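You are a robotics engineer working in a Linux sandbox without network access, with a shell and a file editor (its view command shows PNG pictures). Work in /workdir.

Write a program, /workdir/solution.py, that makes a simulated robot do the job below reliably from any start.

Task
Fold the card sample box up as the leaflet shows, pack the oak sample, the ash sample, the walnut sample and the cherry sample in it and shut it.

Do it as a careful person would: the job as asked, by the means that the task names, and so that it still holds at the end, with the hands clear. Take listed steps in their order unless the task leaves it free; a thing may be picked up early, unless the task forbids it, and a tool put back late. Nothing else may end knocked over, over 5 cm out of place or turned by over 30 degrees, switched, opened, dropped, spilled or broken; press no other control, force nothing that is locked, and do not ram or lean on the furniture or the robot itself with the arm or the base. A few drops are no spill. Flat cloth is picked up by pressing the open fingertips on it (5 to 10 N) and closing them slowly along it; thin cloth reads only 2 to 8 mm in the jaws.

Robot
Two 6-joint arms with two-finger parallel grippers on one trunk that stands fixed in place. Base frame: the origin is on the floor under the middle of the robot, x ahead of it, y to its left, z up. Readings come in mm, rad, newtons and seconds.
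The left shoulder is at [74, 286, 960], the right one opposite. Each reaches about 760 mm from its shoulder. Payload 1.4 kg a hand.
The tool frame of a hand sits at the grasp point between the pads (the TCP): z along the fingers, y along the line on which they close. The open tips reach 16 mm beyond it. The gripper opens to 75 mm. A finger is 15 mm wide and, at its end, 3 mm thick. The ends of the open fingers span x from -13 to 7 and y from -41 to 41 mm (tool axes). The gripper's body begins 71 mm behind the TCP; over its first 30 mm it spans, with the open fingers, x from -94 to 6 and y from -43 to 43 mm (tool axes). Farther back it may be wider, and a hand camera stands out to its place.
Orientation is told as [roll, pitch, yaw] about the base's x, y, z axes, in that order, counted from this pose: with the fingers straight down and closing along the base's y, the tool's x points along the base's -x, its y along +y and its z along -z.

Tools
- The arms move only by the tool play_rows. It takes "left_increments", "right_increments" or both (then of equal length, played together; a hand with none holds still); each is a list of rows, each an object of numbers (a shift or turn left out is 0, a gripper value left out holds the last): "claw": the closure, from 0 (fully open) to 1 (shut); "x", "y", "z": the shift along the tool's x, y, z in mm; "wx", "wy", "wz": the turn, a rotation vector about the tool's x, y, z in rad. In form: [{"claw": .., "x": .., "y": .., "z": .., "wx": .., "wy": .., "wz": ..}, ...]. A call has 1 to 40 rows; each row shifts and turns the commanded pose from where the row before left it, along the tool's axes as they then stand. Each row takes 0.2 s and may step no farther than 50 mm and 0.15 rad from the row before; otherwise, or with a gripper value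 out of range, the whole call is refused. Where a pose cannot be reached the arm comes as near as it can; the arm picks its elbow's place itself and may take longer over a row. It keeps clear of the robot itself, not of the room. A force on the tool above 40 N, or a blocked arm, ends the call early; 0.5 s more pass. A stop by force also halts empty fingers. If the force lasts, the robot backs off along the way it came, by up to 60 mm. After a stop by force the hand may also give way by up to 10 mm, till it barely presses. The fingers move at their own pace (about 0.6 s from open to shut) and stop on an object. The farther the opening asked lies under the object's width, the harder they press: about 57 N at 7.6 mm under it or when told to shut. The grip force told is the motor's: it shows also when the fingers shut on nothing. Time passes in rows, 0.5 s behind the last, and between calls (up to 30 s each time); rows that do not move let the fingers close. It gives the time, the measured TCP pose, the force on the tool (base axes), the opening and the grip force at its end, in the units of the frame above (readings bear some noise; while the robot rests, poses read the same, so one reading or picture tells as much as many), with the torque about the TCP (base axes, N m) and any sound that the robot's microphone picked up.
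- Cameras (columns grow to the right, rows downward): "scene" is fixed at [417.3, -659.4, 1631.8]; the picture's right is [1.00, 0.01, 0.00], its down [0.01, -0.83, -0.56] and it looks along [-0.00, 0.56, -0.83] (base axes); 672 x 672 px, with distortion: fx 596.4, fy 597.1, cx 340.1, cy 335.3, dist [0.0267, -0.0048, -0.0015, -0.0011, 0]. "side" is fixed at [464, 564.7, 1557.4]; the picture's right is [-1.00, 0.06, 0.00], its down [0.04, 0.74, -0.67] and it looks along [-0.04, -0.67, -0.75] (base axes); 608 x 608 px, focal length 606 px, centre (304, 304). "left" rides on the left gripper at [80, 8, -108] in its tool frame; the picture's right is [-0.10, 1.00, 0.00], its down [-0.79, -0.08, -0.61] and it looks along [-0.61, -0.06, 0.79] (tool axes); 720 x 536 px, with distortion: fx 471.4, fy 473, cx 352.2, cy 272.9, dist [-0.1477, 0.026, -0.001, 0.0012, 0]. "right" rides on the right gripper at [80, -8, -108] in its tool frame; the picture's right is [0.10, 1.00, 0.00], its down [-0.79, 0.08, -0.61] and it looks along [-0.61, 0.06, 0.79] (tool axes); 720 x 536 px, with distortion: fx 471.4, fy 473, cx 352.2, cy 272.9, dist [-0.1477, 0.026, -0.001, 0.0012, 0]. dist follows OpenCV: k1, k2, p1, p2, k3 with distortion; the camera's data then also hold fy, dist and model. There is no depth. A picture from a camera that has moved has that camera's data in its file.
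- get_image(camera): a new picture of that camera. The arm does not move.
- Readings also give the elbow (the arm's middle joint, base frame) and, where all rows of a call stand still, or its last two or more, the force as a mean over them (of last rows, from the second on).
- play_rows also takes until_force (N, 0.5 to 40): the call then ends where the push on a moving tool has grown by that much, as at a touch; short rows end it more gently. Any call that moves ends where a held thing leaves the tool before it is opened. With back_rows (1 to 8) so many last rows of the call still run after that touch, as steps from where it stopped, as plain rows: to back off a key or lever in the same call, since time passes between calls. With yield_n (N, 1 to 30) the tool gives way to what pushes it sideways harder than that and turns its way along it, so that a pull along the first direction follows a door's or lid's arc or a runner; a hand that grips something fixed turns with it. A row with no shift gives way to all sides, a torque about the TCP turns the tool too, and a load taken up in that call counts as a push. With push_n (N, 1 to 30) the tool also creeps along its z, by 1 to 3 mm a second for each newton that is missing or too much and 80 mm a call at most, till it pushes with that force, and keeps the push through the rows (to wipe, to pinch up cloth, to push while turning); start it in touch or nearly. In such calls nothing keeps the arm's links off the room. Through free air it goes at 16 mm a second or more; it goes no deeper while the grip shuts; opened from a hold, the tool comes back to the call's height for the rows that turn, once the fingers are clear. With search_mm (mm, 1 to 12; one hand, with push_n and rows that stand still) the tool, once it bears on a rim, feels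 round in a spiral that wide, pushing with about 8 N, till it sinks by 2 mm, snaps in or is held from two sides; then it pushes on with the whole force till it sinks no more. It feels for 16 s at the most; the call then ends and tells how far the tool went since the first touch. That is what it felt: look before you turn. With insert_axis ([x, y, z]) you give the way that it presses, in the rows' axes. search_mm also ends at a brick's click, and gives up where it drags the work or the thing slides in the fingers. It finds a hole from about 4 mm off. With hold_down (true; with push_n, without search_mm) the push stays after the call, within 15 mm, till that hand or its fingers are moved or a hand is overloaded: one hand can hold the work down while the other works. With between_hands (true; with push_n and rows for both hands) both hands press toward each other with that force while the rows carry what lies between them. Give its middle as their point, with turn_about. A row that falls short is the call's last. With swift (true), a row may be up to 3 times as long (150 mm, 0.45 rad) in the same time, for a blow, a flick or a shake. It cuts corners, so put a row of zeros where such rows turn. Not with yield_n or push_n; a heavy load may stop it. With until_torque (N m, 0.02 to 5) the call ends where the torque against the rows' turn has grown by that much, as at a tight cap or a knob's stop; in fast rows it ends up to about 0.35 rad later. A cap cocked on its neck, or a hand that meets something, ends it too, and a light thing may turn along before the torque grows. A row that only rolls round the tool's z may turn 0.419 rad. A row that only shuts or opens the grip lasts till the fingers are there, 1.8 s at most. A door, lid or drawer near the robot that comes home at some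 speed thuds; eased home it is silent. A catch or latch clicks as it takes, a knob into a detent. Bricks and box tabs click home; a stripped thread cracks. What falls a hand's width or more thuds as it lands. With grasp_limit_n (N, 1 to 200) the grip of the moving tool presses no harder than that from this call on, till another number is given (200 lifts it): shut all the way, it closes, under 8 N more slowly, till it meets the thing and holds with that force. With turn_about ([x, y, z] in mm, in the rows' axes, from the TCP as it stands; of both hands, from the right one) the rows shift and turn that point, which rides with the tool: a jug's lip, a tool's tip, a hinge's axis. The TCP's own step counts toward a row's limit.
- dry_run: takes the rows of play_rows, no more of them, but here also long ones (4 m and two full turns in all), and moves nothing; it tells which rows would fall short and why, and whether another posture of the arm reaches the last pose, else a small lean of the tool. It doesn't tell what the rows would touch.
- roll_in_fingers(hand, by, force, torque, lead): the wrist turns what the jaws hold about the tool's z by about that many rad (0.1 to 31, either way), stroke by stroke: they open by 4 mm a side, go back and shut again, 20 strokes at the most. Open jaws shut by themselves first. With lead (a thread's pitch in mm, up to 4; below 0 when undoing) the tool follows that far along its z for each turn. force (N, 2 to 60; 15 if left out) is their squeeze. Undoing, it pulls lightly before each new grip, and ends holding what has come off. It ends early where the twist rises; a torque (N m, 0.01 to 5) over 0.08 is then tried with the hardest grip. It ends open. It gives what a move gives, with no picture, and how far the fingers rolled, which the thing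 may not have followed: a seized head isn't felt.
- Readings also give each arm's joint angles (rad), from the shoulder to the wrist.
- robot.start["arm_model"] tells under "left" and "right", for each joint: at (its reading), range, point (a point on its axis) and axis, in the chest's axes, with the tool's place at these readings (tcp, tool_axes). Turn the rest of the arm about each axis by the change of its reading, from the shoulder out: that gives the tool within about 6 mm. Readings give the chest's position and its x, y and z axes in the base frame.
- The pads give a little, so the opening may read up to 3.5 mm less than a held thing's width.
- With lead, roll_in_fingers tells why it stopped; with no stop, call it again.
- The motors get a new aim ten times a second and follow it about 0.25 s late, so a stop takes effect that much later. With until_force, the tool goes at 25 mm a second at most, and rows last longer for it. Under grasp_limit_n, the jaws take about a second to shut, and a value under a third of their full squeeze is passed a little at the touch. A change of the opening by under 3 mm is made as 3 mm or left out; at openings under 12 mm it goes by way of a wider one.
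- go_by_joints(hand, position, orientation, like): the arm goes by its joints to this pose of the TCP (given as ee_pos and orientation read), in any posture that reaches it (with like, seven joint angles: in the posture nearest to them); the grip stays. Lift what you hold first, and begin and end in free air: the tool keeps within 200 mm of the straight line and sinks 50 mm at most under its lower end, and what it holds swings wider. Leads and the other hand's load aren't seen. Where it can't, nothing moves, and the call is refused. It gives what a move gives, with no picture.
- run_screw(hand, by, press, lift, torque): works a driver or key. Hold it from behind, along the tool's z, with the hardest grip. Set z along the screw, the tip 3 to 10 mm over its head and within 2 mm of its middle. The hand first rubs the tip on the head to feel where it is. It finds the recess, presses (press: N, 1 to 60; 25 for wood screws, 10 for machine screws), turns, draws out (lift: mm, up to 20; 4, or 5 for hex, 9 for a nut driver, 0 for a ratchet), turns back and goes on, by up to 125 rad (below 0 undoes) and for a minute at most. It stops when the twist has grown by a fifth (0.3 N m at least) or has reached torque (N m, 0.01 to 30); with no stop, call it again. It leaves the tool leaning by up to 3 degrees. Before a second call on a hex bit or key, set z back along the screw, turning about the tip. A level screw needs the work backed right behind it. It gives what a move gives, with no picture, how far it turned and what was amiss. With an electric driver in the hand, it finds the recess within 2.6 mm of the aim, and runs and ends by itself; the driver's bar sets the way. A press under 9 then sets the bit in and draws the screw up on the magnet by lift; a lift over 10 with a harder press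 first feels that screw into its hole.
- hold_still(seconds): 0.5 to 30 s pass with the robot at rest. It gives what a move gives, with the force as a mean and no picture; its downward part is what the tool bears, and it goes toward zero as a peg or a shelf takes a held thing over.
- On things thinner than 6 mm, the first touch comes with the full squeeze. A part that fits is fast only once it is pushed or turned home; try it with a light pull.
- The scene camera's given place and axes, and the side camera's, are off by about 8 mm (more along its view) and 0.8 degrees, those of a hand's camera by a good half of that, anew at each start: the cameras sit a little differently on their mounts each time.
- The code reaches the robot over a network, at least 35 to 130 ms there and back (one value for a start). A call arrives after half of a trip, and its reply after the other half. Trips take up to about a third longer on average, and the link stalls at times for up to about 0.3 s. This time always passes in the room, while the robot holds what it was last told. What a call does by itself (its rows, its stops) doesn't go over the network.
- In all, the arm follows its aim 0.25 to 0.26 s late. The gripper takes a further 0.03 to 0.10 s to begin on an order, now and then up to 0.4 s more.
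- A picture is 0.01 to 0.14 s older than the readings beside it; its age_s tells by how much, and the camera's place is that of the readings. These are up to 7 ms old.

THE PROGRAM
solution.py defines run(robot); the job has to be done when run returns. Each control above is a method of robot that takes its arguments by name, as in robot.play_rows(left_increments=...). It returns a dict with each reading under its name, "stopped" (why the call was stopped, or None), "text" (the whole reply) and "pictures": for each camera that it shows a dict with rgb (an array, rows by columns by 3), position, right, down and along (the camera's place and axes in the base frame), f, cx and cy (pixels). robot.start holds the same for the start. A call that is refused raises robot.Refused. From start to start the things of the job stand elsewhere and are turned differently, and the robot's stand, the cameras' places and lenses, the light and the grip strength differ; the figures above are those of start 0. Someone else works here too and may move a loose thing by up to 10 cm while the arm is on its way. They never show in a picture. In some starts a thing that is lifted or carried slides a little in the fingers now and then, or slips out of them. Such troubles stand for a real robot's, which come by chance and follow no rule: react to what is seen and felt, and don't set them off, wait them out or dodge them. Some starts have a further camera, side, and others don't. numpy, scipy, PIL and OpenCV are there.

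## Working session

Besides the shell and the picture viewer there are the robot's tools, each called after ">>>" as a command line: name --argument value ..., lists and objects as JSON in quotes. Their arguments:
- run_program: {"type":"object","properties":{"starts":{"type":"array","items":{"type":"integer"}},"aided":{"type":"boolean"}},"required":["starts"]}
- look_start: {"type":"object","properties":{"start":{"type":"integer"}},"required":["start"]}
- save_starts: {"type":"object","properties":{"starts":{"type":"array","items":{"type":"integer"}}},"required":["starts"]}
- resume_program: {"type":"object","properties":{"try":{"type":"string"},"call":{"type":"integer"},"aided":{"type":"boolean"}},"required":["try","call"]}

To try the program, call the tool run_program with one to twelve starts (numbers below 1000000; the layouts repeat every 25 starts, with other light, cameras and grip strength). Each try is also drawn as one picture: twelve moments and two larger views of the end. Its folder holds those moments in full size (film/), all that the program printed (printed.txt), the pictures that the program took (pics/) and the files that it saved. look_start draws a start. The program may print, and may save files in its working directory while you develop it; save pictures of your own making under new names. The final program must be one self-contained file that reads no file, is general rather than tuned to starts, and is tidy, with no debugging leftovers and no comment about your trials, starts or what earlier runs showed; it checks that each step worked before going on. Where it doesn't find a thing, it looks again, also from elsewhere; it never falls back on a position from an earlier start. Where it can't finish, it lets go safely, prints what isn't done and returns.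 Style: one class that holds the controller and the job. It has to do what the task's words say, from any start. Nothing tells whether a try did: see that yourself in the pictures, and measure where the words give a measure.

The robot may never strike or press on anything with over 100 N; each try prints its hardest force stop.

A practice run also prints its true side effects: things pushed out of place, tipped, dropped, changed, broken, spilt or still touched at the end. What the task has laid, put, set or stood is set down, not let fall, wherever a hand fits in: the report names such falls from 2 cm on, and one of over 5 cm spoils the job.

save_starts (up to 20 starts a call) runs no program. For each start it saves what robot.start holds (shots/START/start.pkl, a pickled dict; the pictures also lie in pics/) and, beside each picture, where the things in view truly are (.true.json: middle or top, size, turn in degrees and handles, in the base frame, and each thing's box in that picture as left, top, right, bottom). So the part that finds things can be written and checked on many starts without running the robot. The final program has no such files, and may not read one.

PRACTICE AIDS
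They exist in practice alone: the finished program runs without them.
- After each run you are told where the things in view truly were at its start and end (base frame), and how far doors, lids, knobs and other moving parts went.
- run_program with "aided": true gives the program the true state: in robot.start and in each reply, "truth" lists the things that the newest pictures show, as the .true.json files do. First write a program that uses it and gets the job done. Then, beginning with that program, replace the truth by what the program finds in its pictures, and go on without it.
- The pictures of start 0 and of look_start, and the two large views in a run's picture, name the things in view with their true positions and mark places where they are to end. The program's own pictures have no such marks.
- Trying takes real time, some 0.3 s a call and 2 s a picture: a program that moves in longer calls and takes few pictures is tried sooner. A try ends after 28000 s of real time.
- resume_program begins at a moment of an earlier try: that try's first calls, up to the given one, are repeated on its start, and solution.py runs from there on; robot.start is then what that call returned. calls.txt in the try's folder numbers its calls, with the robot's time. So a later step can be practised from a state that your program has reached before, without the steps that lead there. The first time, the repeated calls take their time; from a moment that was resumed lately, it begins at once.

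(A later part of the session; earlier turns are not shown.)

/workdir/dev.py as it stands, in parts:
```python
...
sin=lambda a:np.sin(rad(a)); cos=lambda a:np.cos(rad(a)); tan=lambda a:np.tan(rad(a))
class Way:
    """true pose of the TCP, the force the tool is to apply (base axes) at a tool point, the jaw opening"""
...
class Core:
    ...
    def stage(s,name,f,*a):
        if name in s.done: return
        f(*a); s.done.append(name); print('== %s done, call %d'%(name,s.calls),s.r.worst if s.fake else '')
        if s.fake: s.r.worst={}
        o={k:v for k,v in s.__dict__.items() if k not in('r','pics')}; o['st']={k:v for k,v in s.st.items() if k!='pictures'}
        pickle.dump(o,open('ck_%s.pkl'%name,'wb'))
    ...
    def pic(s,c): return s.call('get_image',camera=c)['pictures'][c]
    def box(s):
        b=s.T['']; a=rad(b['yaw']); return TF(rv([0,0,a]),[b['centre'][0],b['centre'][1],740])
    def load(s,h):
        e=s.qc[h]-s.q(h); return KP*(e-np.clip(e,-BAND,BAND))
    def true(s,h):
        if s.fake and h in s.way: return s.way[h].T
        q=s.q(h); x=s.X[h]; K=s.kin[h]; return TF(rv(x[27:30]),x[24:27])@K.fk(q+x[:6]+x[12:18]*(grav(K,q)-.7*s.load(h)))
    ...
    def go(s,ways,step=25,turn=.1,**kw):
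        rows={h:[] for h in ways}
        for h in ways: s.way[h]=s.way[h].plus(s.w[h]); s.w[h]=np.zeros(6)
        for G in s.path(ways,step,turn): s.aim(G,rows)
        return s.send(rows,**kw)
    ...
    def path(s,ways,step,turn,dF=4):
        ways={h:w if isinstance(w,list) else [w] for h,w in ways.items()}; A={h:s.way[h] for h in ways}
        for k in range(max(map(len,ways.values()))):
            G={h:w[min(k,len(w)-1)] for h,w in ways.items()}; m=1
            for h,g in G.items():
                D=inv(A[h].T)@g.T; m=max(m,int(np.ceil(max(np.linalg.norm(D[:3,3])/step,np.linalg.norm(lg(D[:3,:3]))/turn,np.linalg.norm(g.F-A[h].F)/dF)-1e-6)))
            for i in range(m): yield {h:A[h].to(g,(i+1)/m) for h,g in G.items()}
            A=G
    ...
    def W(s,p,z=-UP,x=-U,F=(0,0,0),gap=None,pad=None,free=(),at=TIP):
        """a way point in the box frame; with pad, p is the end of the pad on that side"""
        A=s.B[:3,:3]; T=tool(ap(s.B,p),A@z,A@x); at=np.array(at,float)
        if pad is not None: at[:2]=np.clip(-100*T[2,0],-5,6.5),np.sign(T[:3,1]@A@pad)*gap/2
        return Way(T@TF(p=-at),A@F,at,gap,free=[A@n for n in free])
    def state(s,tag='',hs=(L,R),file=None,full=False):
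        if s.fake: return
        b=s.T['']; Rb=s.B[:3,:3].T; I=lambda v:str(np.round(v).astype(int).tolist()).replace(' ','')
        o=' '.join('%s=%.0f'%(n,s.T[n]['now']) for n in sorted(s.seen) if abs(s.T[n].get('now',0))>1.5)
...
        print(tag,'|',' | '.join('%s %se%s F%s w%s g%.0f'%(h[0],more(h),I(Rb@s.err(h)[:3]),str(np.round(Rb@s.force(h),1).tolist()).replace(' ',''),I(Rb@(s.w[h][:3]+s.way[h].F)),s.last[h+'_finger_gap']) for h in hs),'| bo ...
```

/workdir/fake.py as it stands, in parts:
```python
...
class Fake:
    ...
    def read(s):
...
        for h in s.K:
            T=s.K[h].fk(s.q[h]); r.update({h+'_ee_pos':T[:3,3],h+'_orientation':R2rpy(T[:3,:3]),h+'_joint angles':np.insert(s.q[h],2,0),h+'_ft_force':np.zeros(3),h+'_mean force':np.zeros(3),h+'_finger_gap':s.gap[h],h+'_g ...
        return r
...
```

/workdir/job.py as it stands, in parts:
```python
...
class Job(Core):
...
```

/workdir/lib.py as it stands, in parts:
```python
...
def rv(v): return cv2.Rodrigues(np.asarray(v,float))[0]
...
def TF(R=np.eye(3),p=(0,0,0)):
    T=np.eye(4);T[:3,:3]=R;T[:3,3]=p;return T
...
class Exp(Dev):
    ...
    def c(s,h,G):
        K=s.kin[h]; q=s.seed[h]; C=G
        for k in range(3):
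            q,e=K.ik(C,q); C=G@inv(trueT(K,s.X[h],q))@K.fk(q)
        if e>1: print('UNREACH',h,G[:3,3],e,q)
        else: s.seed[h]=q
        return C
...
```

```bash
cd /workdir && cat dev.py && cat job.py && cat solution.py
```

```text
from lib import *
import glob,os
KP=np.array([80,80,80,10,10,10.]); BAND=np.array([5,15,8,11,11,10])*1e-3
TIP=np.array([0,0,16.]); L,R='left','right'; U,V,UP=np.eye(3); rad=np.radians
sin=lambda a:np.sin(rad(a)); cos=lambda a:np.cos(rad(a)); tan=lambda a:np.tan(rad(a))
class Way:
    """true pose of the TCP, the force the tool is to apply (base axes) at a tool point, the jaw opening"""
    def __init__(s,T,F=(0,0,0),at=TIP,gap=None,M=(0,0,0),free=()):
        s.T=T; s.F=np.array(F,float); s.M=np.cross(T[:3,:3]@at,s.F)/1000+M; s.gap=gap; s.at=np.array(at,float); s.free=free
    def to(s,o,t):
        w=Way(lerp(s.T,o.T,t),s.F*(1-t)+o.F*t,s.at*(1-t)+o.at*t,o.gap,free=o.free); w.M=s.M*(1-t)+o.M*t; return w
    def plus(s,w):
        o=s.to(s,0); o.F=s.F+w[:3]; o.M=s.M+w[3:]+np.cross(s.T[:3,:3]@s.at,w[:3])/1000; return o
    def up(s,d): return Way(TF(p=np.asarray(d)*(UP if np.ndim(d)==0 else 1))@s.T,at=s.at,gap=s.gap)
class Core:
    def __init__(s,robot,start):
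        s.r=robot; s.st=robot.start; s.T={}; s.calls=0; s.done=[]; s.fake=type(robot).__name__=='Fake'; s.no=start; s.pics=[]
        if robot.start['clock']>0 or os.environ.get('CK'):
            for f in sorted(glob.glob('/workdir/runs/*_start%d/ck_*.pkl'%start))[::-1]:
                o=pickle.load(open(f,'rb'))
                if (f.endswith('ck_%s.pkl'%os.environ['CK']) if s.fake else abs(o['last']['clock']-robot.start['clock'])<.06):
                    o.pop('fake'); s.__dict__.update(o); print('resumed',f[9:])
                    if s.fake: robot.set(s.qc,s.T)
                    return
            raise RuntimeError('no checkpoint')
        s.note(robot.start); s.kin={h:Kin(s.st,h) for h in(L,R)}
        X=pickle.load(open('/workdir/v/calx.pkl','rb')); s.X={h:X[start,h] for h in s.kin}
        s.cmd={h:s.meas(h) for h in s.kin}; s.w={}; s.way={}; s.qd={}; s.fr={}; s.qc={}
        for h in s.kin: s.sync(h)
    def stage(s,name,f,*a):
        if name in s.done: return
        f(*a); s.done.append(name); print('== %s done, call %d'%(name,s.calls),s.r.worst if s.fake else '')
        if s.fake: s.r.worst={}
        o={k:v for k,v in s.__dict__.items() if k not in('r','pics')}; o['st']={k:v for k,v in s.st.items() if k!='pictures'}
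        pickle.dump(o,open('ck_%s.pkl'%name,'wb'))
    def call(s,name,**kw):
        r=getattr(s.r,name)(**kw); s.calls+=1; s.note(r)
        if not s.fake and hasattr(s,'B'):
            with open('trace.txt','a') as f: s.state(str(s.calls),file=f,full=True)
        return r
    def sync(s,h): s.qc[h]=s.qd[h]=s.q(h); s.way[h]=Way(s.true(h)); s.fr[h]=np.zeros(6); s.w[h]=np.zeros(6)
    def meas(s,h): return TF(rpy2R(s.last[h+'_orientation']),s.last[h+'_ee_pos'])
    def q(s,h):
        q=np.array(s.last[h+'_joint angles'])[J6]; T,J=s.kin[h].jac(q); J=J[:3]
        return q+J.T@np.linalg.solve(J@J.T+1e4*np.eye(3),s.last[h+'_ee_pos']-T[:3,3])
    def note(s,r):
        if 'left_ee_pos' in r: s.last={k:v for k,v in r.items() if k!='pictures'}
        if r.get('sound'): print('   SOUND',r['sound'])
        s.seen=[]
        for t in r.get('truth',[]):
            n=t['name'].replace('card sample box','').strip(); n=''.join(w[0] for w in n.split())+('f' if n.endswith('flap') else '') if 'moves' in t else n
            s.T[n]=t; s.seen.append(n)
        return r
    def pic(s,c): return s.call('get_image',camera=c)['pictures'][c]
    def box(s):
        b=s.T['']; a=rad(b['yaw']); return TF(rv([0,0,a]),[b['centre'][0],b['centre'][1],740])
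    def load(s,h):
        e=s.qc[h]-s.q(h); return KP*(e-np.clip(e,-BAND,BAND))
    def true(s,h):
        if s.fake and h in s.way: return s.way[h].T
        q=s.q(h); x=s.X[h]; K=s.kin[h]; return TF(rv(x[27:30]),x[24:27])@K.fk(q+x[:6]+x[12:18]*(grav(K,q)-.7*s.load(h)))
    def solve(s,h,w,seed):
        x=s.X[h]; K=s.kin[h]; G=inv(TF(rv(x[27:30]),x[24:27]))@w.T
        qt,e=K.ik(G,seed+x[:6]); tau=K.jac(qt)[1].T@np.r_[w.F/1000,w.M]
        if e>3: raise RuntimeError('UNREACH %s %s %d %s'%(h,G[:3,3],e,np.round(qt,2).tolist()))
        return qt-x[:6]-x[12:18]*(grav(K,qt)-.7*tau),tau
    def row(s,h,qc,gap=None):
        K=s.kin[h]; s.qc[h]=qc=np.clip(qc,K.rng[:,0]+.01,K.rng[:,1]-.01); C=K.fk(qc); D=inv(s.cmd[h])@C; s.cmd[h]=C
        row=dict(zip(['x','y','z','wx','wy','wz'],map(float,np.round(np.r_[D[:3,3],lg(D[:3,:3])],6))))
        if gap is not None: row['claw']=float(np.clip(1-gap/75,0,1))
        return row
    def send(s,rows,**kw):
        for a in range(0,len(next(iter(rows.values()))),40):
            r=s.call('play_rows',**{h+'_increments':v[a:a+40] for h,v in rows.items()},**kw)
            short=[k+': '+v for k,v in r.items() if 'out of reach' in k]
            if r['stopped'] or short: s.state('STOPPED'); print(r['stopped'],short); raise RuntimeError('stop')
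        return r
    def go(s,ways,step=25,turn=.1,**kw):
        rows={h:[] for h in ways}
        for h in ways: s.way[h]=s.way[h].plus(s.w[h]); s.w[h]=np.zeros(6)
        for G in s.path(ways,step,turn): s.aim(G,rows)
        return s.send(rows,**kw)
    def joints(s,ways):
        """swing the joints straight to these poses"""
        rows={h:[] for h in ways}; A={h:s.qd[h] for h in ways}; Q={h:s.solve(h,w,s.kin[h].at)[0] for h,w in ways.items()}
        n=int(max(abs(Q[h]-A[h]).max() for h in ways)/.06)+1
        for i in range(n):
            x=s.X; s.aim({h:Way(trueT(s.kin[h],x[h],A[h]+(Q[h]-A[h])*(i+1)/n),gap=ways[h].gap) for h in ways},rows)
        return s.send(rows)
    def path(s,ways,step,turn,dF=4):
        ways={h:w if isinstance(w,list) else [w] for h,w in ways.items()}; A={h:s.way[h] for h in ways}
        for k in range(max(map(len,ways.values()))):
            G={h:w[min(k,len(w)-1)] for h,w in ways.items()}; m=1
            for h,g in G.items():
                D=inv(A[h].T)@g.T; m=max(m,int(np.ceil(max(np.linalg.norm(D[:3,3])/step,np.linalg.norm(lg(D[:3,:3]))/turn,np.linalg.norm(g.F-A[h].F)/dF)-1e-6)))
            for i in range(m): yield {h:A[h].to(g,(i+1)/m) for h,g in G.items()}
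            A=G
    def aim(s,G,rows):
        Q={}; n=1
        for h,w in G.items():
            q,tau=s.solve(h,w.plus(s.w[h]),s.qd[h]); s.fr[h]=np.clip(s.fr[h]+(q-s.qd[h])/.003,-1,1); s.qd[h]=q; s.way[h]=w
            tau*=min(1,.29/(abs(tau/KP).max()+1e-9)); Q[h]=(s.qc[h],q+tau/KP+BAND*s.fr[h],w.gap); D=inv(s.cmd[h])@s.kin[h].fk(Q[h][1])
            n=max(n,int(np.ceil(max(np.linalg.norm(D[:3,3])/45,np.linalg.norm(lg(D[:3,:3]))/.135))))
        for j in range(n):
            for h,(a,b,gap) in Q.items(): rows[h].append(s.row(h,a+(b-a)*(j+1)/n,gap))
        if s.fake: s.r.check(s)
        return rows
    def lever(s,h):
        T,J=s.kin[h].jac(s.q(h)); return (J[:3]+np.cross(J[3:].T,T[:3,:3]@s.way[h].at).T)/1000
    def force(s,h): return np.linalg.lstsq(s.lever(h).T/(KP*BAND)[:,None],(s.qc[h]-s.q(h))/BAND,rcond=None)[0]
    def correct(s,h,gain,cap):
        w=s.way[h]; e=(ap(w.T,w.at)-ap(s.true(h),w.at))/1000; J=s.lever(h); K=np.linalg.inv(J/KP@J.T); P=np.eye(3)
        for n in w.free: n=unit(P@n); P-=np.outer(n,n)
        f=P@(s.w[h][:3]+gain*K@P@e); s.w[h][:3]=f*min(1,cap/(np.linalg.norm(f)+1e-9)); return np.linalg.norm(P@e)*1000
    def servo(s,ways,step=6,turn=.06,gain=.7,tol=1.5,extra=3,cap=10,each=None,**kw):
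        for G in s.path(ways,step,turn,6):
            s.send(s.aim(G,{h:[] for h in G}),**kw); e=max(s.correct(h,gain,cap) for h in G)
            if each: each()
        for k in range(extra):
            if e<tol: break
            s.send(s.aim(G,{h:[] for h in G}),**kw); e=max(s.correct(h,gain,cap) for h in G)
        return e
    def err(s,h):
        T=s.true(h); w=s.way[h]; return np.r_[ap(T,w.at)-ap(w.T,w.at),np.degrees(lg(T[:3,:3]@w.T[:3,:3].T))]
    def W(s,p,z=-UP,x=-U,F=(0,0,0),gap=None,pad=None,free=(),at=TIP):
        """a way point in the box frame; with pad, p is the end of the pad on that side"""
        A=s.B[:3,:3]; T=tool(ap(s.B,p),A@z,A@x); at=np.array(at,float)
        if pad is not None: at[:2]=np.clip(-100*T[2,0],-5,6.5),np.sign(T[:3,1]@A@pad)*gap/2
        return Way(T@TF(p=-at),A@F,at,gap,free=[A@n for n in free])
    def state(s,tag='',hs=(L,R),file=None,full=False):
        if s.fake: return
        b=s.T['']; Rb=s.B[:3,:3].T; I=lambda v:str(np.round(v).astype(int).tolist()).replace(' ','')
        o=' '.join('%s=%.0f'%(n,s.T[n]['now']) for n in sorted(s.seen) if abs(s.T[n].get('now',0))>1.5)
        more=lambda h:'p%s r%s '%(I(ap(inv(s.B),ap(s.way[h].T,s.way[h].at))),I(Rb@s.err(h)[3:])) if full else ''
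        print(tag,'|',' | '.join('%s %se%s F%s w%s g%.0f'%(h[0],more(h),I(Rb@s.err(h)[:3]),str(np.round(Rb@s.force(h),1).tolist()).replace(' ',''),I(Rb@(s.w[h][:3]+s.way[h].F)),s.last[h+'_finger_gap']) for h in hs),'| box',I(ap(inv(s.B),b['centre'])),int(b['yaw']),b['tilt'] or '',o,file=file)
from dev import *
class Job(Core):
    FH,LH=R,L
    def ang(s,n,guess=0): return guess if s.fake else s.T[n]['now']
    def tipway(s,h,p,F=(0,0,0),free=()):
        d=(p-s.kin[h].pt[0])*[1,1,0]; r=np.linalg.norm(d); d/=r
        return Way(tool(p,d*tan(np.clip((r-370)/4.5,0,50))-UP,-d)@TF(p=-TIP),F,gap=0,free=free)
    def drag(s,B1,N=10,mu=.4):
        s.B=B0=s.box(); pts={s.LH:[0,285,3],s.FH:[0,-152,3]}
        w=lambda h,B,dz=0,F=(0,0,0),free=():s.tipway(h,ap(B,pts[h])+dz*UP,F,free)
        s.go({h:[w(h,B0,60),w(h,B0,8)] for h in pts}); s.servo({h:w(h,B0,0,-N*UP,[UP]) for h in pts},extra=0)
        D={h:unit(ap(B1,p)-ap(B0,p)) for h,p in pts.items()}
        s.servo({h:[w(h,lerp(B0,B1,t),0,N*(mu*D[h]-UP),[UP]) for t in np.linspace(0,1,4)] for h in pts},step=10); s.B=B1; s.state('dragged')
        if s.fake: s.T[''].update(centre=B1[:3,3]+UP,yaw=np.degrees(lg(B1[:3,:3])[2]))
        s.go({h:[w(h,B1,0,-N*UP),w(h,B1),w(h,B1,70)] for h in pts},step=15)
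    def place(s):
        s.B=s.box(); s.joints({s.LH:s.tipway(s.LH,ap(s.B,[0,285,150])),s.FH:s.tipway(s.FH,ap(s.B,[0,-152,150]))}); s.pic('scene')
        for k in range(3):
            G=TF(p=[390,-115,740]); D=inv(G)@s.box()
            if np.linalg.norm(D[:3,3])<8 and abs(D[1,0])<.04: break
            s.drag(G)
    def hold(s,h,p,z,N=20,x=-U):
        w=lambda dz,n=0:s.W(np.r_[p,3+dz],np.array(z,float),np.array(x,float),F=-n*UP,gap=0,free=[UP] if n else [])
        s.go({h:[w(80),w(8)]}); s.go({h:w(0,N)},step=4); s.holder=h
        T=s.true(h); s.held=Way(TF(s.way[h].T[:3,:3],T[:3,3]+(T[:3,:3]-s.way[h].T[:3,:3])@TIP),-N*UP,gap=0,free=[UP]); s.way[h]=s.held
    def unhold(s): s.go({s.holder:[s.held.up(0),s.held.up(80)]})
    def push(s,h,ways,share=.55,**kw):
        ways=ways if isinstance(ways,list) else [ways]; H=s.held
        return s.servo({h:ways,s.holder:[Way(H.T,H.F-share*w.F*[1,1,0],gap=0,free=H.free) for w in ways]},**kw)
    def scoop(s,h,c,o,x,Lp,tilt=0,N=8.5,lean=8,upto=28):
        """lift the edge of a flat panel (hinge through c, outward o, length Lp) on the outer pad"""
        z=-UP*cos(lean)-o*sin(lean); z,x=z*cos(tilt)-x*sin(tilt),x*cos(tilt)+z*sin(tilt)
        P=lambda p,F=(0,0,0),free=():s.W(p,z,x,F,75,o,free); e=c+o*Lp-1.2*UP
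        s.go({h:[P(e+o*7+65*UP),P(e+o*7+10*UP)]}); s.servo({h:P(e+o*7+6*UP)}); s.push(h,P(e+o*6,-4*UP,[UP]),extra=0); pass
        s.push(h,[P(e,-3*UP-4*o,[UP,o]),P(e,-2*UP-N*o,[UP,o])],extra=0); W=[]
        for a in np.linspace(0,upto,7)[1:]:
            r=o*cos(a)+UP*sin(a); t=UP*cos(a)-o*sin(a); W.append(P(c+Lp*r-1.2*t,-N*r+min(a/12,1)*150/Lp*t,[r]))
        s.push(h,W,extra=0,step=8); return P
    def fold(s,h,c,o,x,Lp,top,tilt=0):
        P=s.scoop(h,c,o,x,Lp,tilt); W=[]
        for a in np.linspace(35,top,int((top-35)/9)+1):
            r=o*cos(a)+UP*sin(a); t=UP*cos(a)-o*sin(a); d=np.interp(a,[30,65],[1,10])
            p=c+Lp*r-1.5*t-d*(UP+o*tan(7)) if a<83 else c+(Lp-10)*r-np.interp(a,[100,170],[1.5,2])*t
            W.append(P(p,5*(t if a>83 else -o)))
        s.push(h,W,step=9); s.state(' bent')
        back=[P(c+(Lp-10)*(o*cos(a)+UP*sin(a))-4*(UP*cos(a)-o*sin(a))) for a in(top-20,100)]; p=c+o*30+UP*(Lp-8)
        s.go({h:back+[P(p),P(p+25*UP)]}); s.state(' free',[])
    def side(s,sg):
        s.B=s.box(); x=sg*V; park=s.W([sg*60,-130,80],[0,.35,-1],x=x,gap=75); s.go({s.FH:[s.W([sg*60,-130,90],[0,.35,-1],gap=75),park]})
        s.hold(s.LH,[-sg*35,45],[.15,-.4,-1],22,[-1,-.4*(sg>0),0]); s.B=s.box()
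        s.fold(s.FH,np.array([sg*91.6,-32,1.5]),sg*U,x,47.8,138,-sg*24); s.go({s.FH:park}); s.unhold()
import sys,re; sys.path.insert(0,'/workdir')
from job import *
def run(robot):
    s=Job(robot,12)
    try:
        s.stage('far',s.side,1)
        s.stage('near',s.side,-1)
    except RuntimeError as e: print(e)
```

```bash
cd /workdir && cat model.py && cat fake.py && cat tr.sh && ls runs
```

```text
from lib import *
from scipy.spatial import ConvexHull
# box: name -> (parent, pivot(u,v), axis, polygon)
def _mir(P): return [(-u,v) for u,v in P]
def _sym(P): return P+_mir(P)[::-1]
PAN={'base':(None,None,None,_sym([(91.6,-76.6),(91.6,76.6)]))}
for s,n in((1,'r'),(-1,'l')):
    m=(lambda P:P) if s>0 else _mir
    PAN[n+'s']=('base',(91.6*s,0),(0,-s,0),m([(91.6,-73.2),(139.4,-73.2),(139.4,73.2),(91.6,73.2)]))
    PAN[n+'fe']=(n+'s',(0,-73.2),(-1,0,0),m([(94.8,-73.2),(94.8,-133.1),(128,-133.1),(137.6,-112.5),(137.6,-73.2)]))
    PAN[n+'be']=(n+'s',(0,73.2),(1,0,0),m([(94.8,73.2),(137.6,73.2),(137.6,108.5),(128.3,129),(94.8,129)]))
PAN['fw']=('base',(0,-76.6),(-1,0,0),_sym([(91.5,-124.5),(91.5,-76.6)]))
PAN['wt']=('fw',(0,-124.5),(-1,0,0),_sym([(88.6,-131.4),(88.6,-124.5)]))
PAN['iw']=('wt',(0,-131.4),(-1,0,0),_sym([(85.7,-177.4),(88.6,-131.4)]))
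PAN['bw']=('base',(0,76.6),(1,0,0),_sym([(91.5,76.6),(91.5,124.5)]))
PAN['l']=('bw',(0,124.5),(1,0,0),_sym([(87,124.5),(87,267.6)]))
PAN['lff']=('l',(0,267.6),(1,0,0),_sym([(82.5,267.6),(70.3,308.3)]))
for s,n in((1,'r'),(-1,'l')):
    m=(lambda P:P) if s>0 else _mir
    PAN[n+'lw']=('l',(87*s,0),(0,-s,0),m([(87,130),(101,135.6),(112,148),(120,161.5),(127,176),(127,246),(87,262)]))
def frames(ang):
    F={}
    for n,(par,pv,ax,poly) in PAN.items():
        F[n]=np.eye(4) if par is None else F[par]@about(np.array([*pv,1.5]),ax,np.radians(ang.get(n,0)))
    return F
def panels(B,ang):
    return {n:ap(B@F,[(u,v,z) for z in(0,3) for u,v in PAN[n][3]]) for n,F in frames(ang).items()}
def finger(gap):
    out=[]
    for s in(1,-1):
        lv=[(16,-5,0,2.5),(-10,-29,.6,7),(-34,-52,1.8,16.5),(-47,-70,2.5,22),(-53,-94,3,24),(-68,-94,3,24)]
        for a,b in zip(lv,lv[1:]):
            out.append(np.array([(x,s*(gap/2+y),z) for z,x0,y0,y1 in(a,b) for x in(x0,6.5) for y in(y0,y1)]))
    return out
def boxpts(a,b): return np.array([(x,y,z) for x in(a[0],b[0]) for y in(a[1],b[1]) for z in(a[2],b[2])],float)
def cyl(a,b,r,n=10):
    a=np.array(a,float);b=np.array(b,float);d=unit(b-a);e=unit(np.cross(d,[.3,.5,.81]));f=np.cross(d,e)
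    return np.array([p+r*(np.cos(t)*e+np.sin(t)*f) for p in(a,b) for t in np.arange(n)*2*np.pi/n])
def hand(h,gap):
    y=8 if h=='left' else -8
    return finger(gap)+[boxpts((-94,-43,-88),(6,43,-68)),cyl((-44,0,-88),(-44,0,-190),29),boxpts((-85,-15,-115),(-60,15,-88)),cyl((-20,0,-118),(85,y,-118),5),ap(TF(rv([0,-.657,0]),[89,y,-120]),boxpts((-12,-12,-12),(12,12,12)))]
def arm(K,q,h,gap):
    T,P,A=K.chain(q); out=[ap(T,p) for p in hand(h,gap)]
    o=A[4]*np.sign(A[4]@(P[4]-ap(T,[-44,0,-167])))
    d=unit(P[3]-P[2]); n=np.cross(A[2],d); n*=np.sign(n@(np.cross(A[2],unit(P[3]-P[2])))) ; up=np.cross(d,A[2]) if h=='left' or 1 else None
    f=rv(A[2]*np.arctan2(60,245))@d; e=P[2]+.45*(P[3]-245*f-P[2])
    out+=[cyl(P[4]-o*5,P[4]+o*63,31),cyl(P[4]+o*12,P[4]+o*12+(P[3]-P[4]+o*40.5),24),cyl(P[3]-A[3]*36,P[3]+A[3]*36,33),cyl(e,P[3],32),np.r_[cyl(P[2]-A[2]*42,P[2]+A[2]*42,36),cyl(e+f*20-A[2]*42,e+f*20+A[2]*42,30)],cyl(P[1],P[2],33)]
    return out
def gjk(A,B):
    """distance between two convex hulls (0 if they overlap)"""
    from scipy.optimize import nnls
    D=(A[:,None]-B[None]).reshape(-1,3); w,_=nnls(np.r_[D.T,np.full((1,len(D)),1e3)],np.array([0,0,0,1e3])); return np.linalg.norm(D.T@w/w.sum())
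def dist(As,Bs,cap=60):
    best=(cap,None,None); cb=[(b.mean(0),np.linalg.norm(b-b.mean(0),axis=1).max()) for b in Bs]
    for i,a in enumerate(As):
        c=a.mean(0); r=np.linalg.norm(a-c,axis=1).max()
        for j,b in enumerate(Bs):
            if np.linalg.norm(c-cb[j][0])-r-cb[j][1]<best[0]:
                x=gjk(a,b)
                if x<best[0]: best=(x,i,j)
    return best
def draw(groups,eye,at,size=500,scale=1.1,up=(0,0,1),label=''):
    d=unit(np.array(at,float)-eye); r=unit(np.cross(d,up)); dn=np.cross(d,r); R=np.array([r,dn,d])
    im=np.full((size,size,3),235,np.uint8); zb=np.full((size,size),1e9)
    for hulls,col in groups:
        for H in hulls:
            Q=(H-at)@R.T*scale+[size/2,size/2,0]; ch=ConvexHull(Q)
            for s,e in zip(ch.simplices,ch.equations):
                if e[2]>-1e-3: continue
                t=Q[s]; x0,y0=np.maximum(t[:,:2].min(0).astype(int),0); x1,y1=np.minimum(t[:,:2].max(0).astype(int)+2,size)
                if x1<=x0 or y1<=y0: continue
                m=np.zeros((y1-y0,x1-x0),np.uint8); cv2.fillConvexPoly(m,np.round((t[:,:2]-[x0,y0])*8).astype(np.int32),1,shift=3)
                Y,X=np.mgrid[y0:y1,x0:x1]; z=np.clip(-(e[0]*X+e[1]*Y+e[3])/e[2],t[:,2].min(),t[:,2].max()); m=(m>0)&(z<zb[y0:y1,x0:x1])
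                zb[y0:y1,x0:x1][m]=z[m]; im[y0:y1,x0:x1][m]=np.array(col)*(.35+.65*abs(e[:3]@unit([.35,.5,.8])))
    cv2.putText(im,label,(4,16),0,.5,(0,0,0),1); return im
ST=pickle.load(open('/workdir/shots/1/start.pkl','rb')); KIN={h:Kin(ST,h) for h in('left','right')}
def solve(h,G):
    best=None
    for q0 in [KIN[h].at,[.4,.9,1.2,1,1.57,0],[.4,.7,2,0,1,-1],[.4,.7,2,0,2,1]]:
        q,e=KIN[h].ik(G,q0)
        if best is None or e<best[1]: best=(q,e)
        if e<.1: break
    return best
def scene(B,ang,hands,label='',views=None,size=440,scale=1.0):
    """hands: {h:(G true pose in world, gap)}"""
    A={};o=label
    for h,(G,gap) in hands.items():
        q,e=solve(h,G); A[h]=arm(KIN[h],q,h,gap); m=np.minimum(q-KIN[h].rng[:,0],KIN[h].rng[:,1]-q)
        o+=' | %s e%.0f lim j%d %.2f low %.0f'%(h[0],e,m.argmin()+1,m.min(),min(a[:,2].min() for a in A[h][1:5]+A[h][6:])-740)
    if len(A)==2: o+=' | arms %.0f (%s,%s)'%dist(A['left'],A['right'],99)
    Pn=panels(B,ang)
    for h in A:
        o+=' | '+h[0]+':'+','.join('%s%.0f'%(n,x) for n,p in Pn.items() for x in [dist(A[h][:15],[p],8)[0]] if x<8)
    print(o)
    if views:
        g=[(list(Pn.values()),(100,170,215))]+[(A[h],(200,120,100) if h=='left' else (110,190,110)) for h in A]
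        at=B[:3,3]+[0,0,70]
        return [draw(g,at+np.array(v,float),at,size,scale,label=label) for v in views]
    return []
from lib import *
import model,geo0,sys,runpy,os
class Refused(Exception): pass
class Fake:
    Refused=Refused
    def __init__(s,i):
        s.start=pickle.load(open(f'/workdir/shots/{i}/start.pkl','rb')); s.truth=list(geo0.truth(i).values()); s.start['truth']=s.truth
        s.K={h:Kin(s.start,h) for h in('left','right')}; s.q={h:np.array(s.start[h+'_joint angles'])[J6] for h in s.K}
        s.cmd={h:s.K[h].fk(s.q[h]) for h in s.K}; s.gap={h:75. for h in s.K}; s.n=0
    def set(s,qc,T):
        s.q=dict(qc); s.cmd={h:s.K[h].fk(s.q[h]) for h in s.K}; s.truth=list(T.values())
    def read(s):
        s.n+=1; r=dict(stopped=None,clock=0,truth=s.truth,pictures={},text='')
        for h in s.K:
            T=s.K[h].fk(s.q[h]); r.update({h+'_ee_pos':T[:3,3],h+'_orientation':R2rpy(T[:3,:3]),h+'_joint angles':np.insert(s.q[h],2,0),h+'_ft_force':np.zeros(3),h+'_mean force':np.zeros(3),h+'_finger_gap':s.gap[h],h+'_grasp_force':0})
        return r
    def check(s,d):
        A={h:model.arm(s.K[h],d.qd[h]+d.X[h][:6],h,s.gap[h]) for h in s.K}; o=[]
        x=model.dist(A['left'],A['right'],22)
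        if x[0]<22: o.append(('arms',x[0],x[1:]))
        C={h:model.arm(s.K[h],d.qc[h],h,s.gap[h]) for h in s.K}; x=model.dist(C['left'],C['right'],30)
        if x[0]<30: o.append(('cmd arms',x[0],x[1:]))
        for h in s.K:
            x=model.dist(C[h][:-2],[model.boxpts((-100,-470,780),(140,470,830))],35)
            if x[0]<35: o.append((h+' plate',x[0],x[1]))
            z=min((a[:,2].min()-740,i) for i,a in enumerate(A[h]) if i not in(0,5))
            if z[0]<8: o.append((h+' table',*z))
            m=np.minimum(d.qc[h]-s.K[h].rng[:,0],s.K[h].rng[:,1]-d.qc[h])
            if m.min()<.12: o.append((h+' limit',m.min()*100,m.argmin()+1))
        for k,v,i in o:
            if k not in s.worst or v<s.worst[k][0]: s.worst[k]=(round(v),i,'call %d'%d.calls)
    worst={}
    def go_by_joints(s,hand,position,orientation,like=None):
        s.cmd[hand]=TF(rpy2R(orientation),position); s.q[hand],e=model.solve(hand,s.cmd[hand]); return s.read()
    def play_rows(s,**kw):
        for h in s.K:
            for w in kw.get(h+'_increments',[]):
                p=[w.get(k,0) for k in 'xyz']; a=[w.get('w'+k,0) for k in 'xyz']
                if np.linalg.norm(p)>50 or np.linalg.norm(a)>.15: print('   [call %d row too long]'%s.n,h,np.linalg.norm(p),np.linalg.norm(a))
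                s.cmd[h]=s.cmd[h]@TF(rv(a),p); s.q[h],e=s.K[h].ik(s.cmd[h],s.q[h])
                if 'claw' in w: s.gap[h]=75*(1-w['claw'])
        return s.read()
    def hold_still(s,seconds): return s.read()
    def get_image(s,camera): return dict(pictures=s.start['pictures'],truth=s.truth)
if __name__=='__main__':
    r=Fake(int(sys.argv[1])); os.chdir('/tmp'); runpy.run_path('/workdir/solution.py')['run'](r)
#!/bin/bash
# tr.sh FROM TO [l|r] : trace of the last run
d=$(ls -d /workdir/runs/* | tail -1)
awk -F' \\| ' -v a=$1 -v b=$2 -v h=$3 '$1+0>=a && $1+0<=b {if(h=="l")print $1,$2,$4; else if(h=="r")print $1,$3,$4; else print}' $d/trace.txt
003_start0
004_start1
004_start12
005_start1
006_start1
007_start1
008_start1
009_start1
010_start1
011_start1
012_start1
013_start1
014_start12
015_start1
015_start12
016_start12
017_start12
018_start12
019_start12
020_start12
021_start12
022_start12
023_start12
024_start12
025_start12
026_start12
027_start12
028_start12
029_start12
030_start12
031_start12
032_start12
033_start12
034_start12
035_start12
036_start12
```

View /workdir/start0/pics/000_scene.png

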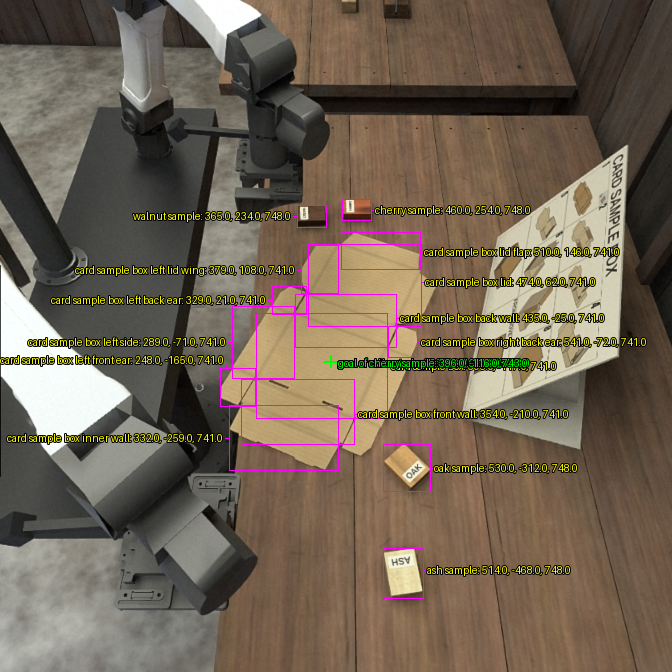

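```bash
cd /workdir && ls runs/036_start12 runs/036_start12/film && ./tr.sh 34 66 r
```

```text
runs/036_start12:
calls.txt
ck_far.pkl
ck_near.pkl
film
film.png
printed.txt
solution.py
trace.txt

runs/036_start12/film:
00_30s.png
01_37s.png
02_48s.png
03_54s.png
04_59s.png
05_72s.png
06_79s.png
07_91s.png
08_96s.png
09_101s.png
10_113s.png
11_115s.png
34 r p[60,-130,80] r[0,0,0] e[0,1,0] F[0.2,-0.8,0.4] w[0,0,0] g75 box [0,0,1] 1  
35 r p[146,-32,10] r[0,0,0] e[0,0,1] F[0.7,1.6,-2.3] w[0,0,0] g75 box [0,0,1] 1  
36 r p[146,-32,6] r[0,0,0] e[0,0,1] F[0.8,1.6,-2.4] w[0,0,0] g75 box [0,0,1] 1  
37 r p[146,-32,3] r[0,1,0] e[-3,-1,-2] F[0.4,1.0,-3.3] w[0,0,-2] g75 box [0,0,1] 1  
38 r p[145,-32,0] r[0,0,0] e[-1,-1,0] F[0.8,1.4,-5.7] w[0,0,-4] g75 box [0,0,1] 1  
39 r p[139,-32,0] r[0,0,0] e[-1,0,1] F[-3.0,1.2,-3.5] w[-3,0,-3] g75 box [0,0,1] 1  
40 r p[139,-32,0] r[0,0,0] e[0,0,2] F[-9.3,0.8,-1.0] w[-8,1,-2] g75 box [0,0,1] 1  
41 r p[139,-32,4] r[0,0,0] e[0,0,0] F[-9.0,1.0,1.8] w[-9,1,1] g75 box [-1,0,1] 1  rs=2
42 r p[139,-32,8] r[0,0,0] e[-1,0,0] F[-9.5,0.9,2.5] w[-9,1,1] g75 box [-1,0,1] 1  rs=7
43 r p[138,-32,12] r[0,0,0] e[0,0,-4] F[-9.8,0.9,2.7] w[-9,1,1] g75 box [-1,0,1] 1  rs=8
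44 r p[137,-32,16] r[0,0,0] e[1,-1,-5] F[-10.1,0.8,2.7] w[-9,0,1] g75 box [-1,0,1] 1  rs=10
45 r p[136,-32,19] r[-1,11,1] e[-48,3,-6] F[-3.2,1.1,1.2] w[-10,0,2] g75 box [-4,-1,1] 0  
46 r p[134,-32,23] r[-1,16,2] e[-73,2,-15] F[-0.6,0.8,-1.7] w[-9,1,-2] g75 box [-4,-1,1] 0  
47 r p[131,-32,25] r[-1,11,2] e[-49,2,-21] F[2.4,1.2,-3.7] w[-3,2,-5] g75 box [-4,-1,1] 0  
48 r p[126,-32,29] r[-1,-1,0] e[6,3,-5] F[0.3,-0.9,1.2] w[2,0,-1] g75 box [-4,-1,1] 0  
49 r p[120,-32,32] r[-1,-1,0] e[5,1,0] F[-0.4,-1.2,2.1] w[0,-1,1] g75 box [-4,-1,1] 0  
50 r p[113,-32,34] r[-1,0,0] e[1,-1,0] F[-0.2,-0.8,1.5] w[0,-1,1] g75 box [-4,-1,1] 0  
51 r p[106,-32,37] r[-1,0,0] e[-1,-1,1] F[-0.2,-0.7,1.9] w[0,-1,1] g75 box [-4,-1,1] 0  
52 r p[99,-32,39] r[-1,0,0] e[-1,-1,0] F[0.1,-0.2,1.2] w[0,-1,1] g75 box [-4,-1,1] 0  
53 r p[92,-32,39] r[0,0,0] e[0,-1,-1] F[0.3,0.1,0.6] w[0,-1,1] g75 box [-4,-1,1] 0  
54 r p[86,-32,39] r[-1,0,0] e[-1,-2,-3] F[0.2,0.2,-0.0] w[0,-1,0] g75 box [-4,-1,1] 0  
55 r p[80,-32,38] r[-1,0,0] e[-1,-2,-4] F[0.5,0.5,-0.8] w[0,-1,0] g75 box [-4,-1,1] 0  
56 r p[75,-32,35] r[0,0,0] e[1,-2,-2] F[0.2,0.2,-0.3] w[0,-1,0] g75 box [-4,-1,1] 0  
57 r p[69,-32,32] r[-1,0,0] e[3,-2,-3] F[0.3,0.4,-0.4] w[1,-1,0] g75 box [-4,-1,1] 0  
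58 r p[65,-32,28] r[0,-1,-1] e[4,-2,-2] F[0.1,0.4,-0.1] w[1,-1,0] g75 box [-4,-1,1] 0  
59 r p[65,-32,28] r[0,0,-1] e[2,-1,0] F[-0.3,0.5,0.1] w[0,-1,0] g75 box [-4,-1,1] 0  
60 r p[65,-32,28] r[0,0,0] e[-1,0,0] F[-0.2,0.4,0.5] w[0,0,0] g75 box [-4,-1,1] 0  
61 r p[65,-32,28] r[0,0,0] e[0,0,0] F[-0.2,0.3,0.7] w[0,0,0] g75 box [-4,-1,1] 0  
62 r p[122,-32,66] r[0,1,0] e[-3,0,-4] F[-0.5,-1.6,3.3] w[0,0,0] g75 box [-4,-1,1] 0  
63 r p[60,-130,80] r[0,0,0] e[1,1,0] F[0.2,-1.0,-0.1] w[0,0,0] g75 box [-4,-1,1] 0  
64 r p[60,-130,80] r[0,0,0] e[0,1,0] F[0.2,-0.9,-0.2] w[0,0,0] g75 box [-4,-1,2] 0  
65 r p[-60,-130,80] r[0,-1,0] e[1,1,1] F[0.1,0.0,-0.3] w[0,0,0] g75 box [0,0,2] 0  
66 r p[-60,-130,80] r[0,-1,0] e[1,1,1] F[0.2,0.0,-0.3] w[0,0,0] g75 box [0,0,2] 0  
```

```bash
cd /workdir && for r in 020 025 028; do echo "--- $r"; cat runs/${r}_start12/solution.py | head -50; done; head -c 2500 runs/028_start12/printed.txt
```

```text
--- 020
import sys; sys.path.insert(0,'/workdir')
from core import *
def run(robot):
    d=Core(robot,12); d.B=d.box()
    d.goto(L,tool([330,200,900])); d.goto(R,tool([330,-350,900])); d.pic('scene')
    def P(dd,zi,phi,gap,F=0,cmd=None,share=1.):
        phi=np.radians(phi); z=np.array([0,np.sin(phi),-np.cos(phi)])
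        w=d.W([0,267.6-dd,zi],z,[-1,0,0],at=[0,-gap/2,16],gap=cmd); return Way(w.T,(0,0,-F),np.array([0,-gap/2*share,16]),cmd)
    for sq in (8,12,16,20):
        d.B=d.box()
        d.go({L:[P(26,40,-2.3,75,cmd=75),P(26,10,-2.3,75)]},grasp_limit_n=200); d.go({L:P(26,3,-2.3,75,8,share=0)},step=4)
        d.go({L:P(26,3,-2.3,67,20,cmd=0,share=.6)},grasp_limit_n=sq); d.note(robot.hold_still(seconds=1)); d.state('squeeze %d'%sq,[L]); ok=True
        for th in [4,8,12,16,20,25,30,40,50,60]:
            g=d.last['left_finger_gap']
            if th==4: dd=g-40.7
            t=np.radians(th); e=np.array([dd+40.7*np.cos(t),40.7*np.sin(t)-2.5]); phi=np.degrees(np.arctan2(e[1],e[0]))
            d.go({L:P(dd,3,phi,np.hypot(*e),20)},turn=.05); d.state(str(th),[L])
            if d.T['lid flap']['now']<th-10: ok=False; break
        d.go({L:P(dd,3,phi,np.hypot(*e),3,cmd=75)}); d.go({L:P(dd,50,phi,75)}); d.state('free',[])
        if ok: break
    d.note(robot.hold_still(seconds=20)); d.state('wait',[]); d.pic('scene')
    d.save()
--- 025
import sys; sys.path.insert(0,'/workdir')
from job import *
def run(robot):
    d=Job(robot,12,None if type(robot).__name__=='Fake' else 23)
    if d.fake: d.T[''].update(centre=[398,-123,741],yaw=5); d.goto(L,tool([300,250,900])); d.goto(R,tool([300,-130,800]))
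    try: main(d,robot)
    finally: d.save()
def main(d,robot):
    d.B=d.box(); s=-1
    H=lambda z,F=(0,0,0):d.W([45,55,z],[.3,-.8,-1],[-1,1,0],F=F,gap=0)
    d.go({L:[H(90),H(10)]}); d.go({L:H(3,(0,0,-15))},step=4); d.pic('scene')
    def A(th,r=47.8,dip=12,off=0,F=0,psi=5):
        t=rad(th); p=rad(min(psi,90-th)); z=np.array([-s*np.sin(rad(psi)),0,-np.cos(rad(psi))]); f=3 if F else 0
        Fv=-F*np.array([s*np.cos(t),0,np.sin(t)])+f*np.array([-s*np.sin(t),0,np.cos(t)])
        return d.W([s*(91.6+r*np.cos(t)+1.5*np.sin(t)+off-dip*np.sin(p)),-20,1.5+r*np.sin(t)-1.5*np.cos(t)-dip*np.cos(p)],z,[0,-1,0],at=[0,37.5,16],F=Fv,gap=75)
    t0=20
    for th in [45,60,75,90,105,120,135,150]:
        d.go({R:[A(t0,off=3)]+[A(t,F=max(.01,7*np.cos(rad(t*1.3)))) for t in np.arange(t0,th+1,5)]},step=5); d.state('to %d'%th,[R]); print('      F',d.B[:3,:3].T@d.force(R)[:3])
        d.go({R:[A(th),A(th,off=45 if th>70 else 25)]},step=5); d.state('   back',[])
        if th in(90,150):
            for w in(2,10): d.note(robot.hold_still(seconds=w)); d.state('   wait',[])
        t0=d.ang('left side') if not d.fake else th-30
    d.pic('scene')
--- 028
import sys; sys.path.insert(0,'/workdir')
from job import *
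def run(robot):
    d=Job(robot,12,None if type(robot).__name__=='Fake' else 27)
    if d.fake: d.T[''].update(centre=[411,-123,741],yaw=11); d.goto(L,tool([330,200,900])); d.goto(R,tool([300,-130,800]))
    try: main(d,robot)
    finally: d.save()
def main(d,robot):
    d.B=d.box()
    def P(th,rho=36,off=4,lean=15):
        t=rad(th); p=np.array([-91.6,-25,1.5])+rho*np.array([-np.cos(t),0,np.sin(t)])+off*np.array([-np.sin(t),0,-np.cos(t)])
        return d.W(p,[np.tan(rad(lean)),.15,-1],[0,-1,0],gap=0)
    d.go({R:[d.W([-103,0,70],x=[0,-1,0]),d.W([-145,-25,70],[.2,.15,-1],[0,-1,0],gap=0)]})
    H=lambda z,N=0:d.W([-15,50,z],[.2,-.8,-1],[-1,0,0],F=(0,0,-N),gap=0,free=[UP] if N else [])
    d.go({L:[H(90),H(10)],R:[d.W([-145,-25,70],[.2,.15,-1],[0,-1,0]),P(50,32,12)]}); d.go({L:H(3,22)},step=4); d.state('hold')
    for top in (100,120,135,150,165,178):
        a=np.linspace(65,top,int((top-65)/10)+1)
        d.servo({L:H(3,22),R:[P(t,off=4 if t<110 else 2) for t in a]},step=7); d.state('bend %d'%top)
        if top in(135,178): d.pic('scene')
        d.servo({L:H(3,22),R:[P(t) for t in a[::-1]]+[P(50,32,12)]},step=12,extra=0); d.state('  free',[])
hold | l e[-6,3,-5] r[1,1,0] F[-1,4,26] w[0,0,-22] g0/40 r e[-3,-4,-2] r[0,0,0] F[1,0,2] w[0,0,0] g0/0 | box [0,0,1] 11 0 ls=66 rs=1 
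bend 100 | l e[-1,0,2] r[0,0,0] F[-4,6,26] w[2,-3,-22] g0/39 r e[2,0,0] r[0,0,0] F[-2,1,0] w[0,4,2] g0/0 | box [1,-1,1] 11 0 ls=102 rs=1 
  free |  | box [2,-1,1] 12 0 ls=66 rs=1 
bend 120 | l e[2,-1,1] r[0,0,0] F[-2,4,24] w[3,-2,-22] g0/39 r e[-2,0,-1] r[0,1,0] F[-5,1,1] w[3,2,-1] g0/0 | box [4,-3,1] 12 0 ls=117 rs=1 
  free |  | box [4,-3,1] 12 0 ls=68 rs=1 
bend 135 | l e[2,0,1] r[0,0,0] F[2,-2,24] w[0,3,-22] g0/39 r e[0,0,0] r[0,0,0] F[-6,0,1] w[8,3,0] g0/0 | box [4,-3,1] 12 0 ls=134 rs=1 
  free |  | box [4,-3,1] 12 0 ls=76 rs=1 
bend 150 | l e[0,0,-3] r[0,0,0] F[1,-3,24] w[-2,5,-22] g0/39 r e[-1,0,1] r[0,1,0] F[-7,2,12] w[2,1,-9] g0/0 | box [4,-2,1] 12 0 lbe=-21 lfe=-21 ls=144 rs=1 
  free |  | box [4,-2,1] 12 0 lbe=-7 lfe=-7 ls=84 rs=1 
bend 165 | l e[0,0,-2] r[0,0,0] F[1,-3,23] w[-2,3,-22] g0/39 r e[-1,0,1] r[0,1,0] F[-10,3,17] w[8,1,-15] g0/0 | box [4,-2,1] 12 0 lbe=-76 lfe=-76 ls=160 rs=1 
  free |  | box [4,-2,1] 12 0 lbe=-39 lfe=-39 ls=92 rs=1 
bend 178 | l e[0,-1,-2] r[0,0,0] F[-1,2,23] w[-1,2,-22] g0/39 r e[-2,0,9] r[0,0,0] F[-11,2,26] w[7,1,-17] g0/0 | box [5,-2,1] 12 0 lbe=-79 lfe=-79 ls=161 rs=1 
  free |  | box [5,-2,1] 12 0 lbe=-44 lfe=-44 ls=96 rs=1 
```

```bash
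cd /workdir && python3 - <<'E'
import json
t=json.load(open('shots/12/pics/000_scene.true.json'))
for e in (t if isinstance(t,list) else t.get('things',t)):
    if any(k in e['name'] for k in('inner','lid','oak')) or e['name']=='card sample box': print(json.dumps(e)[:520])
E
```

```text
{"name": "card sample box", "centre": [445.0, -132.0, 741.0], "size": [183.0, 153.0, 3.0], "yaw": 14.0, "tilt": 0, "foot_top_z": [740.0, 743.0], "box": [261, 358, 411, 493]}
{"name": "oak sample", "centre": [467.0, -399.0, 748.0], "size": [44.0, 58.0, 17.0], "yaw": -169.0, "tilt": 0, "foot_top_z": [740.0, 757.0], "box": [142, 477, 196, 527]}
{"name": "card sample box left lid wing", "centre": [294.0, 36.0, 741.0], "handles": [[278.0, 43.0, 741.0]], "moves": "turns", "axis": [-0.25, 0.97, 0.0], "pivot": [312.0, 37.0, 741.0], "now": 0.0, "shut_open": [90.0, 0.0], "box": [360, 297, 417, 343]}
{"name": "card sample box inner wall", "centre": [483.0, -282.0, 741.0], "handles": [[487.0, -297.0, 741.0]], "moves": "turns", "axis": [-0.97, -0.25, 0.0], "pivot": [477.0, -259.0, 741.0], "now": 0.0, "shut_open": [90.0, 0.0], "box": [208, 429, 302, 534]}
{"name": "card sample box lid", "centre": [397.0, 59.0, 741.0], "moves": "turns", "axis": [0.97, 0.25, 0.0], "pivot": [414.0, -11.0, 741.0], "now": 0.0, "shut_open": [90.0, 0.0], "box": [360, 304, 493, 413]}
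{"name": "card sample box lid flap", "centre": [374.0, 147.0, 741.0], "handles": [[371.0, 159.0, 741.0]], "moves": "turns", "axis": [0.97, 0.25, 0.0], "pivot": [379.0, 128.0, 741.0], "now": 0.0, "shut_open": [90.0, 0.0], "box": [423, 298, 502, 364]}
```

```bash
cd /workdir
python3 - <<'E'
import re
s=open('dev.py').read()
s=s.replace("""        b=s.T['']; a=rad(b['yaw']); return TF(rv([0,0,a]),[b['centre'][0],b['centre'][1],740])
""","""        b=s.T['']; a=rad(b['yaw']); B=TF(rv([0,0,a]),[b['centre'][0],b['centre'][1],740])
        if s.fake: return B
        pv={'ls':(-91.6,0),'rs':(91.6,0),'fw':(0,-76.6),'bw':(0,76.6)}; flat=lambda n:n in s.seen and abs(s.T[n]['now'])<3
        if flat('bw'): pv['l']=(0,124.5)
        if flat('bw') and flat('l'): pv['lff']=(0,267.6)
        if flat('fw'): pv['wt']=(0,-124.5)
        A=np.array([complex(*p) for n,p in pv.items() if n in s.seen]+[0]); Z=np.array([complex(*s.T[n]['pivot'][:2]) for n in pv if n in s.seen]+[complex(*b['centre'][:2])])
        if len(A)<4: return B
        a=np.angle(((Z-Z.mean())*np.conj(A-A.mean())).sum()); t=Z.mean()-A.mean()*np.exp(1j*a); return TF(rv([0,0,a]),[t.real,t.imag,740])
""")
open('dev.py','w').write(s)
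s=open('job.py').read()
s+='''    def pinch(s,h,c,o,x,Lp,top=42,N=22,squeeze=12):
        """break a crease with one hand: one tip bears on the panel behind it, the other pad takes the edge"""
        s.B=s.box(); dd=68-Lp; p=np.r_[c[:2],3]-dd*o
        def P(a,gap=None,N=0,cmd=None,dz=0,share=1):
            e=np.array([dd+Lp*cos(a),Lp*sin(a)-3]); phi=np.degrees(np.arctan2(e[1],e[0]))
            w=s.W(p+dz*UP,o*sin(phi)-UP*cos(phi),x,gap=gap or np.hypot(*e),pad=-o)
            return Way(w.T,-N*UP,w.at*[0,share,1],cmd)
        s.go({h:[P(0,75,0,75,60),P(0,75,0,75,8)]},grasp_limit_n=200); s.go({h:P(0,75,10,share=0)},step=4)
        s.go({h:[P(0,None,N,0,share=.6)]*6},grasp_limit_n=squeeze); s.state(' squeezed',[h])
        s.go({h:[P(a,None,N) for a in np.linspace(0,top,12)]},turn=.05); s.state(' bent',[h])
        s.go({h:[P(top,None,N,75)]+[P(top,75,N,75)]*2+[P(top,75,0,75),P(top,75,0,75,30),P(0,75,0,75,90)]}); s.state(' free',[])
    def park(s,h,gap=75):
        return s.W([-20,-220,130],[0,.2,-1],gap=gap) if h==s.FH else s.W([-20,310,130],[0,-.2,-1],gap=gap)
    def crease(s):
        s.B=s.box(); s.go({h:s.park(h) for h in(L,R)}); s.pic('scene'); A=np.array
        s.pinch(s.FH,A([91.6,-20,0]),U,V,47.8,50); s.go({s.FH:s.W([0,-60,110])})
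        s.pinch(s.FH,A([-91.6,-20,0]),-U,-V,47.8,42); s.go({s.FH:s.W([0,-60,110])})
        s.pinch(s.FH,A([0,-128,0]),-V,-U,49.4,66); s.go({s.FH:s.park(s.FH)})
        s.pinch(s.LH,A([87,211,0]),U,-V,40,50); s.go({s.LH:s.W([0,211,110])})
        s.pinch(s.LH,A([-87,211,0]),-U,V,40,48); s.go({s.LH:s.W([0,211,110])})
        s.pinch(s.LH,A([0,267.6,0]),V,-U,40.7,55); s.go({s.LH:s.park(s.LH)})
'''
open('job.py','w').write(s)
E
cat > solution.py <<'E'
import sys,re; sys.path.insert(0,'/workdir')
from job import *
def run(robot):
    s=Job(robot,12)
    try:
        s.stage('crease',s.crease)
    except RuntimeError as e: print(e)
E
CK=place python3 fake.py 12
```

```text
resumed runs/029_start12/ck_place.pkl
== crease done, call 69 {'left limit': (7, np.int64(6), 'call 55')}
```

```bash
cd /workdir && sed -i 's/A(\[91.6,-20,0\]),U,V,/A([91.6,-20,0]),U,-V,/; s/A(\[87,211,0\]),U,-V,/A([87,211,0]),U,V,/' job.py && CK=place python3 fake.py 12
```

```text
resumed runs/029_start12/ck_place.pkl
== crease done, call 69 {'right limit': (1, np.int64(4), 'call 37')}
```

```bash
cd /workdir && sed -i 's/A(\[91.6,-20,0\]),U,-V,/A([91.6,-20,0]),U,V,/' job.py && CK=place python3 fake.py 12
```

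```text
resumed runs/029_start12/ck_place.pkl
== crease done, call 69 {}
```

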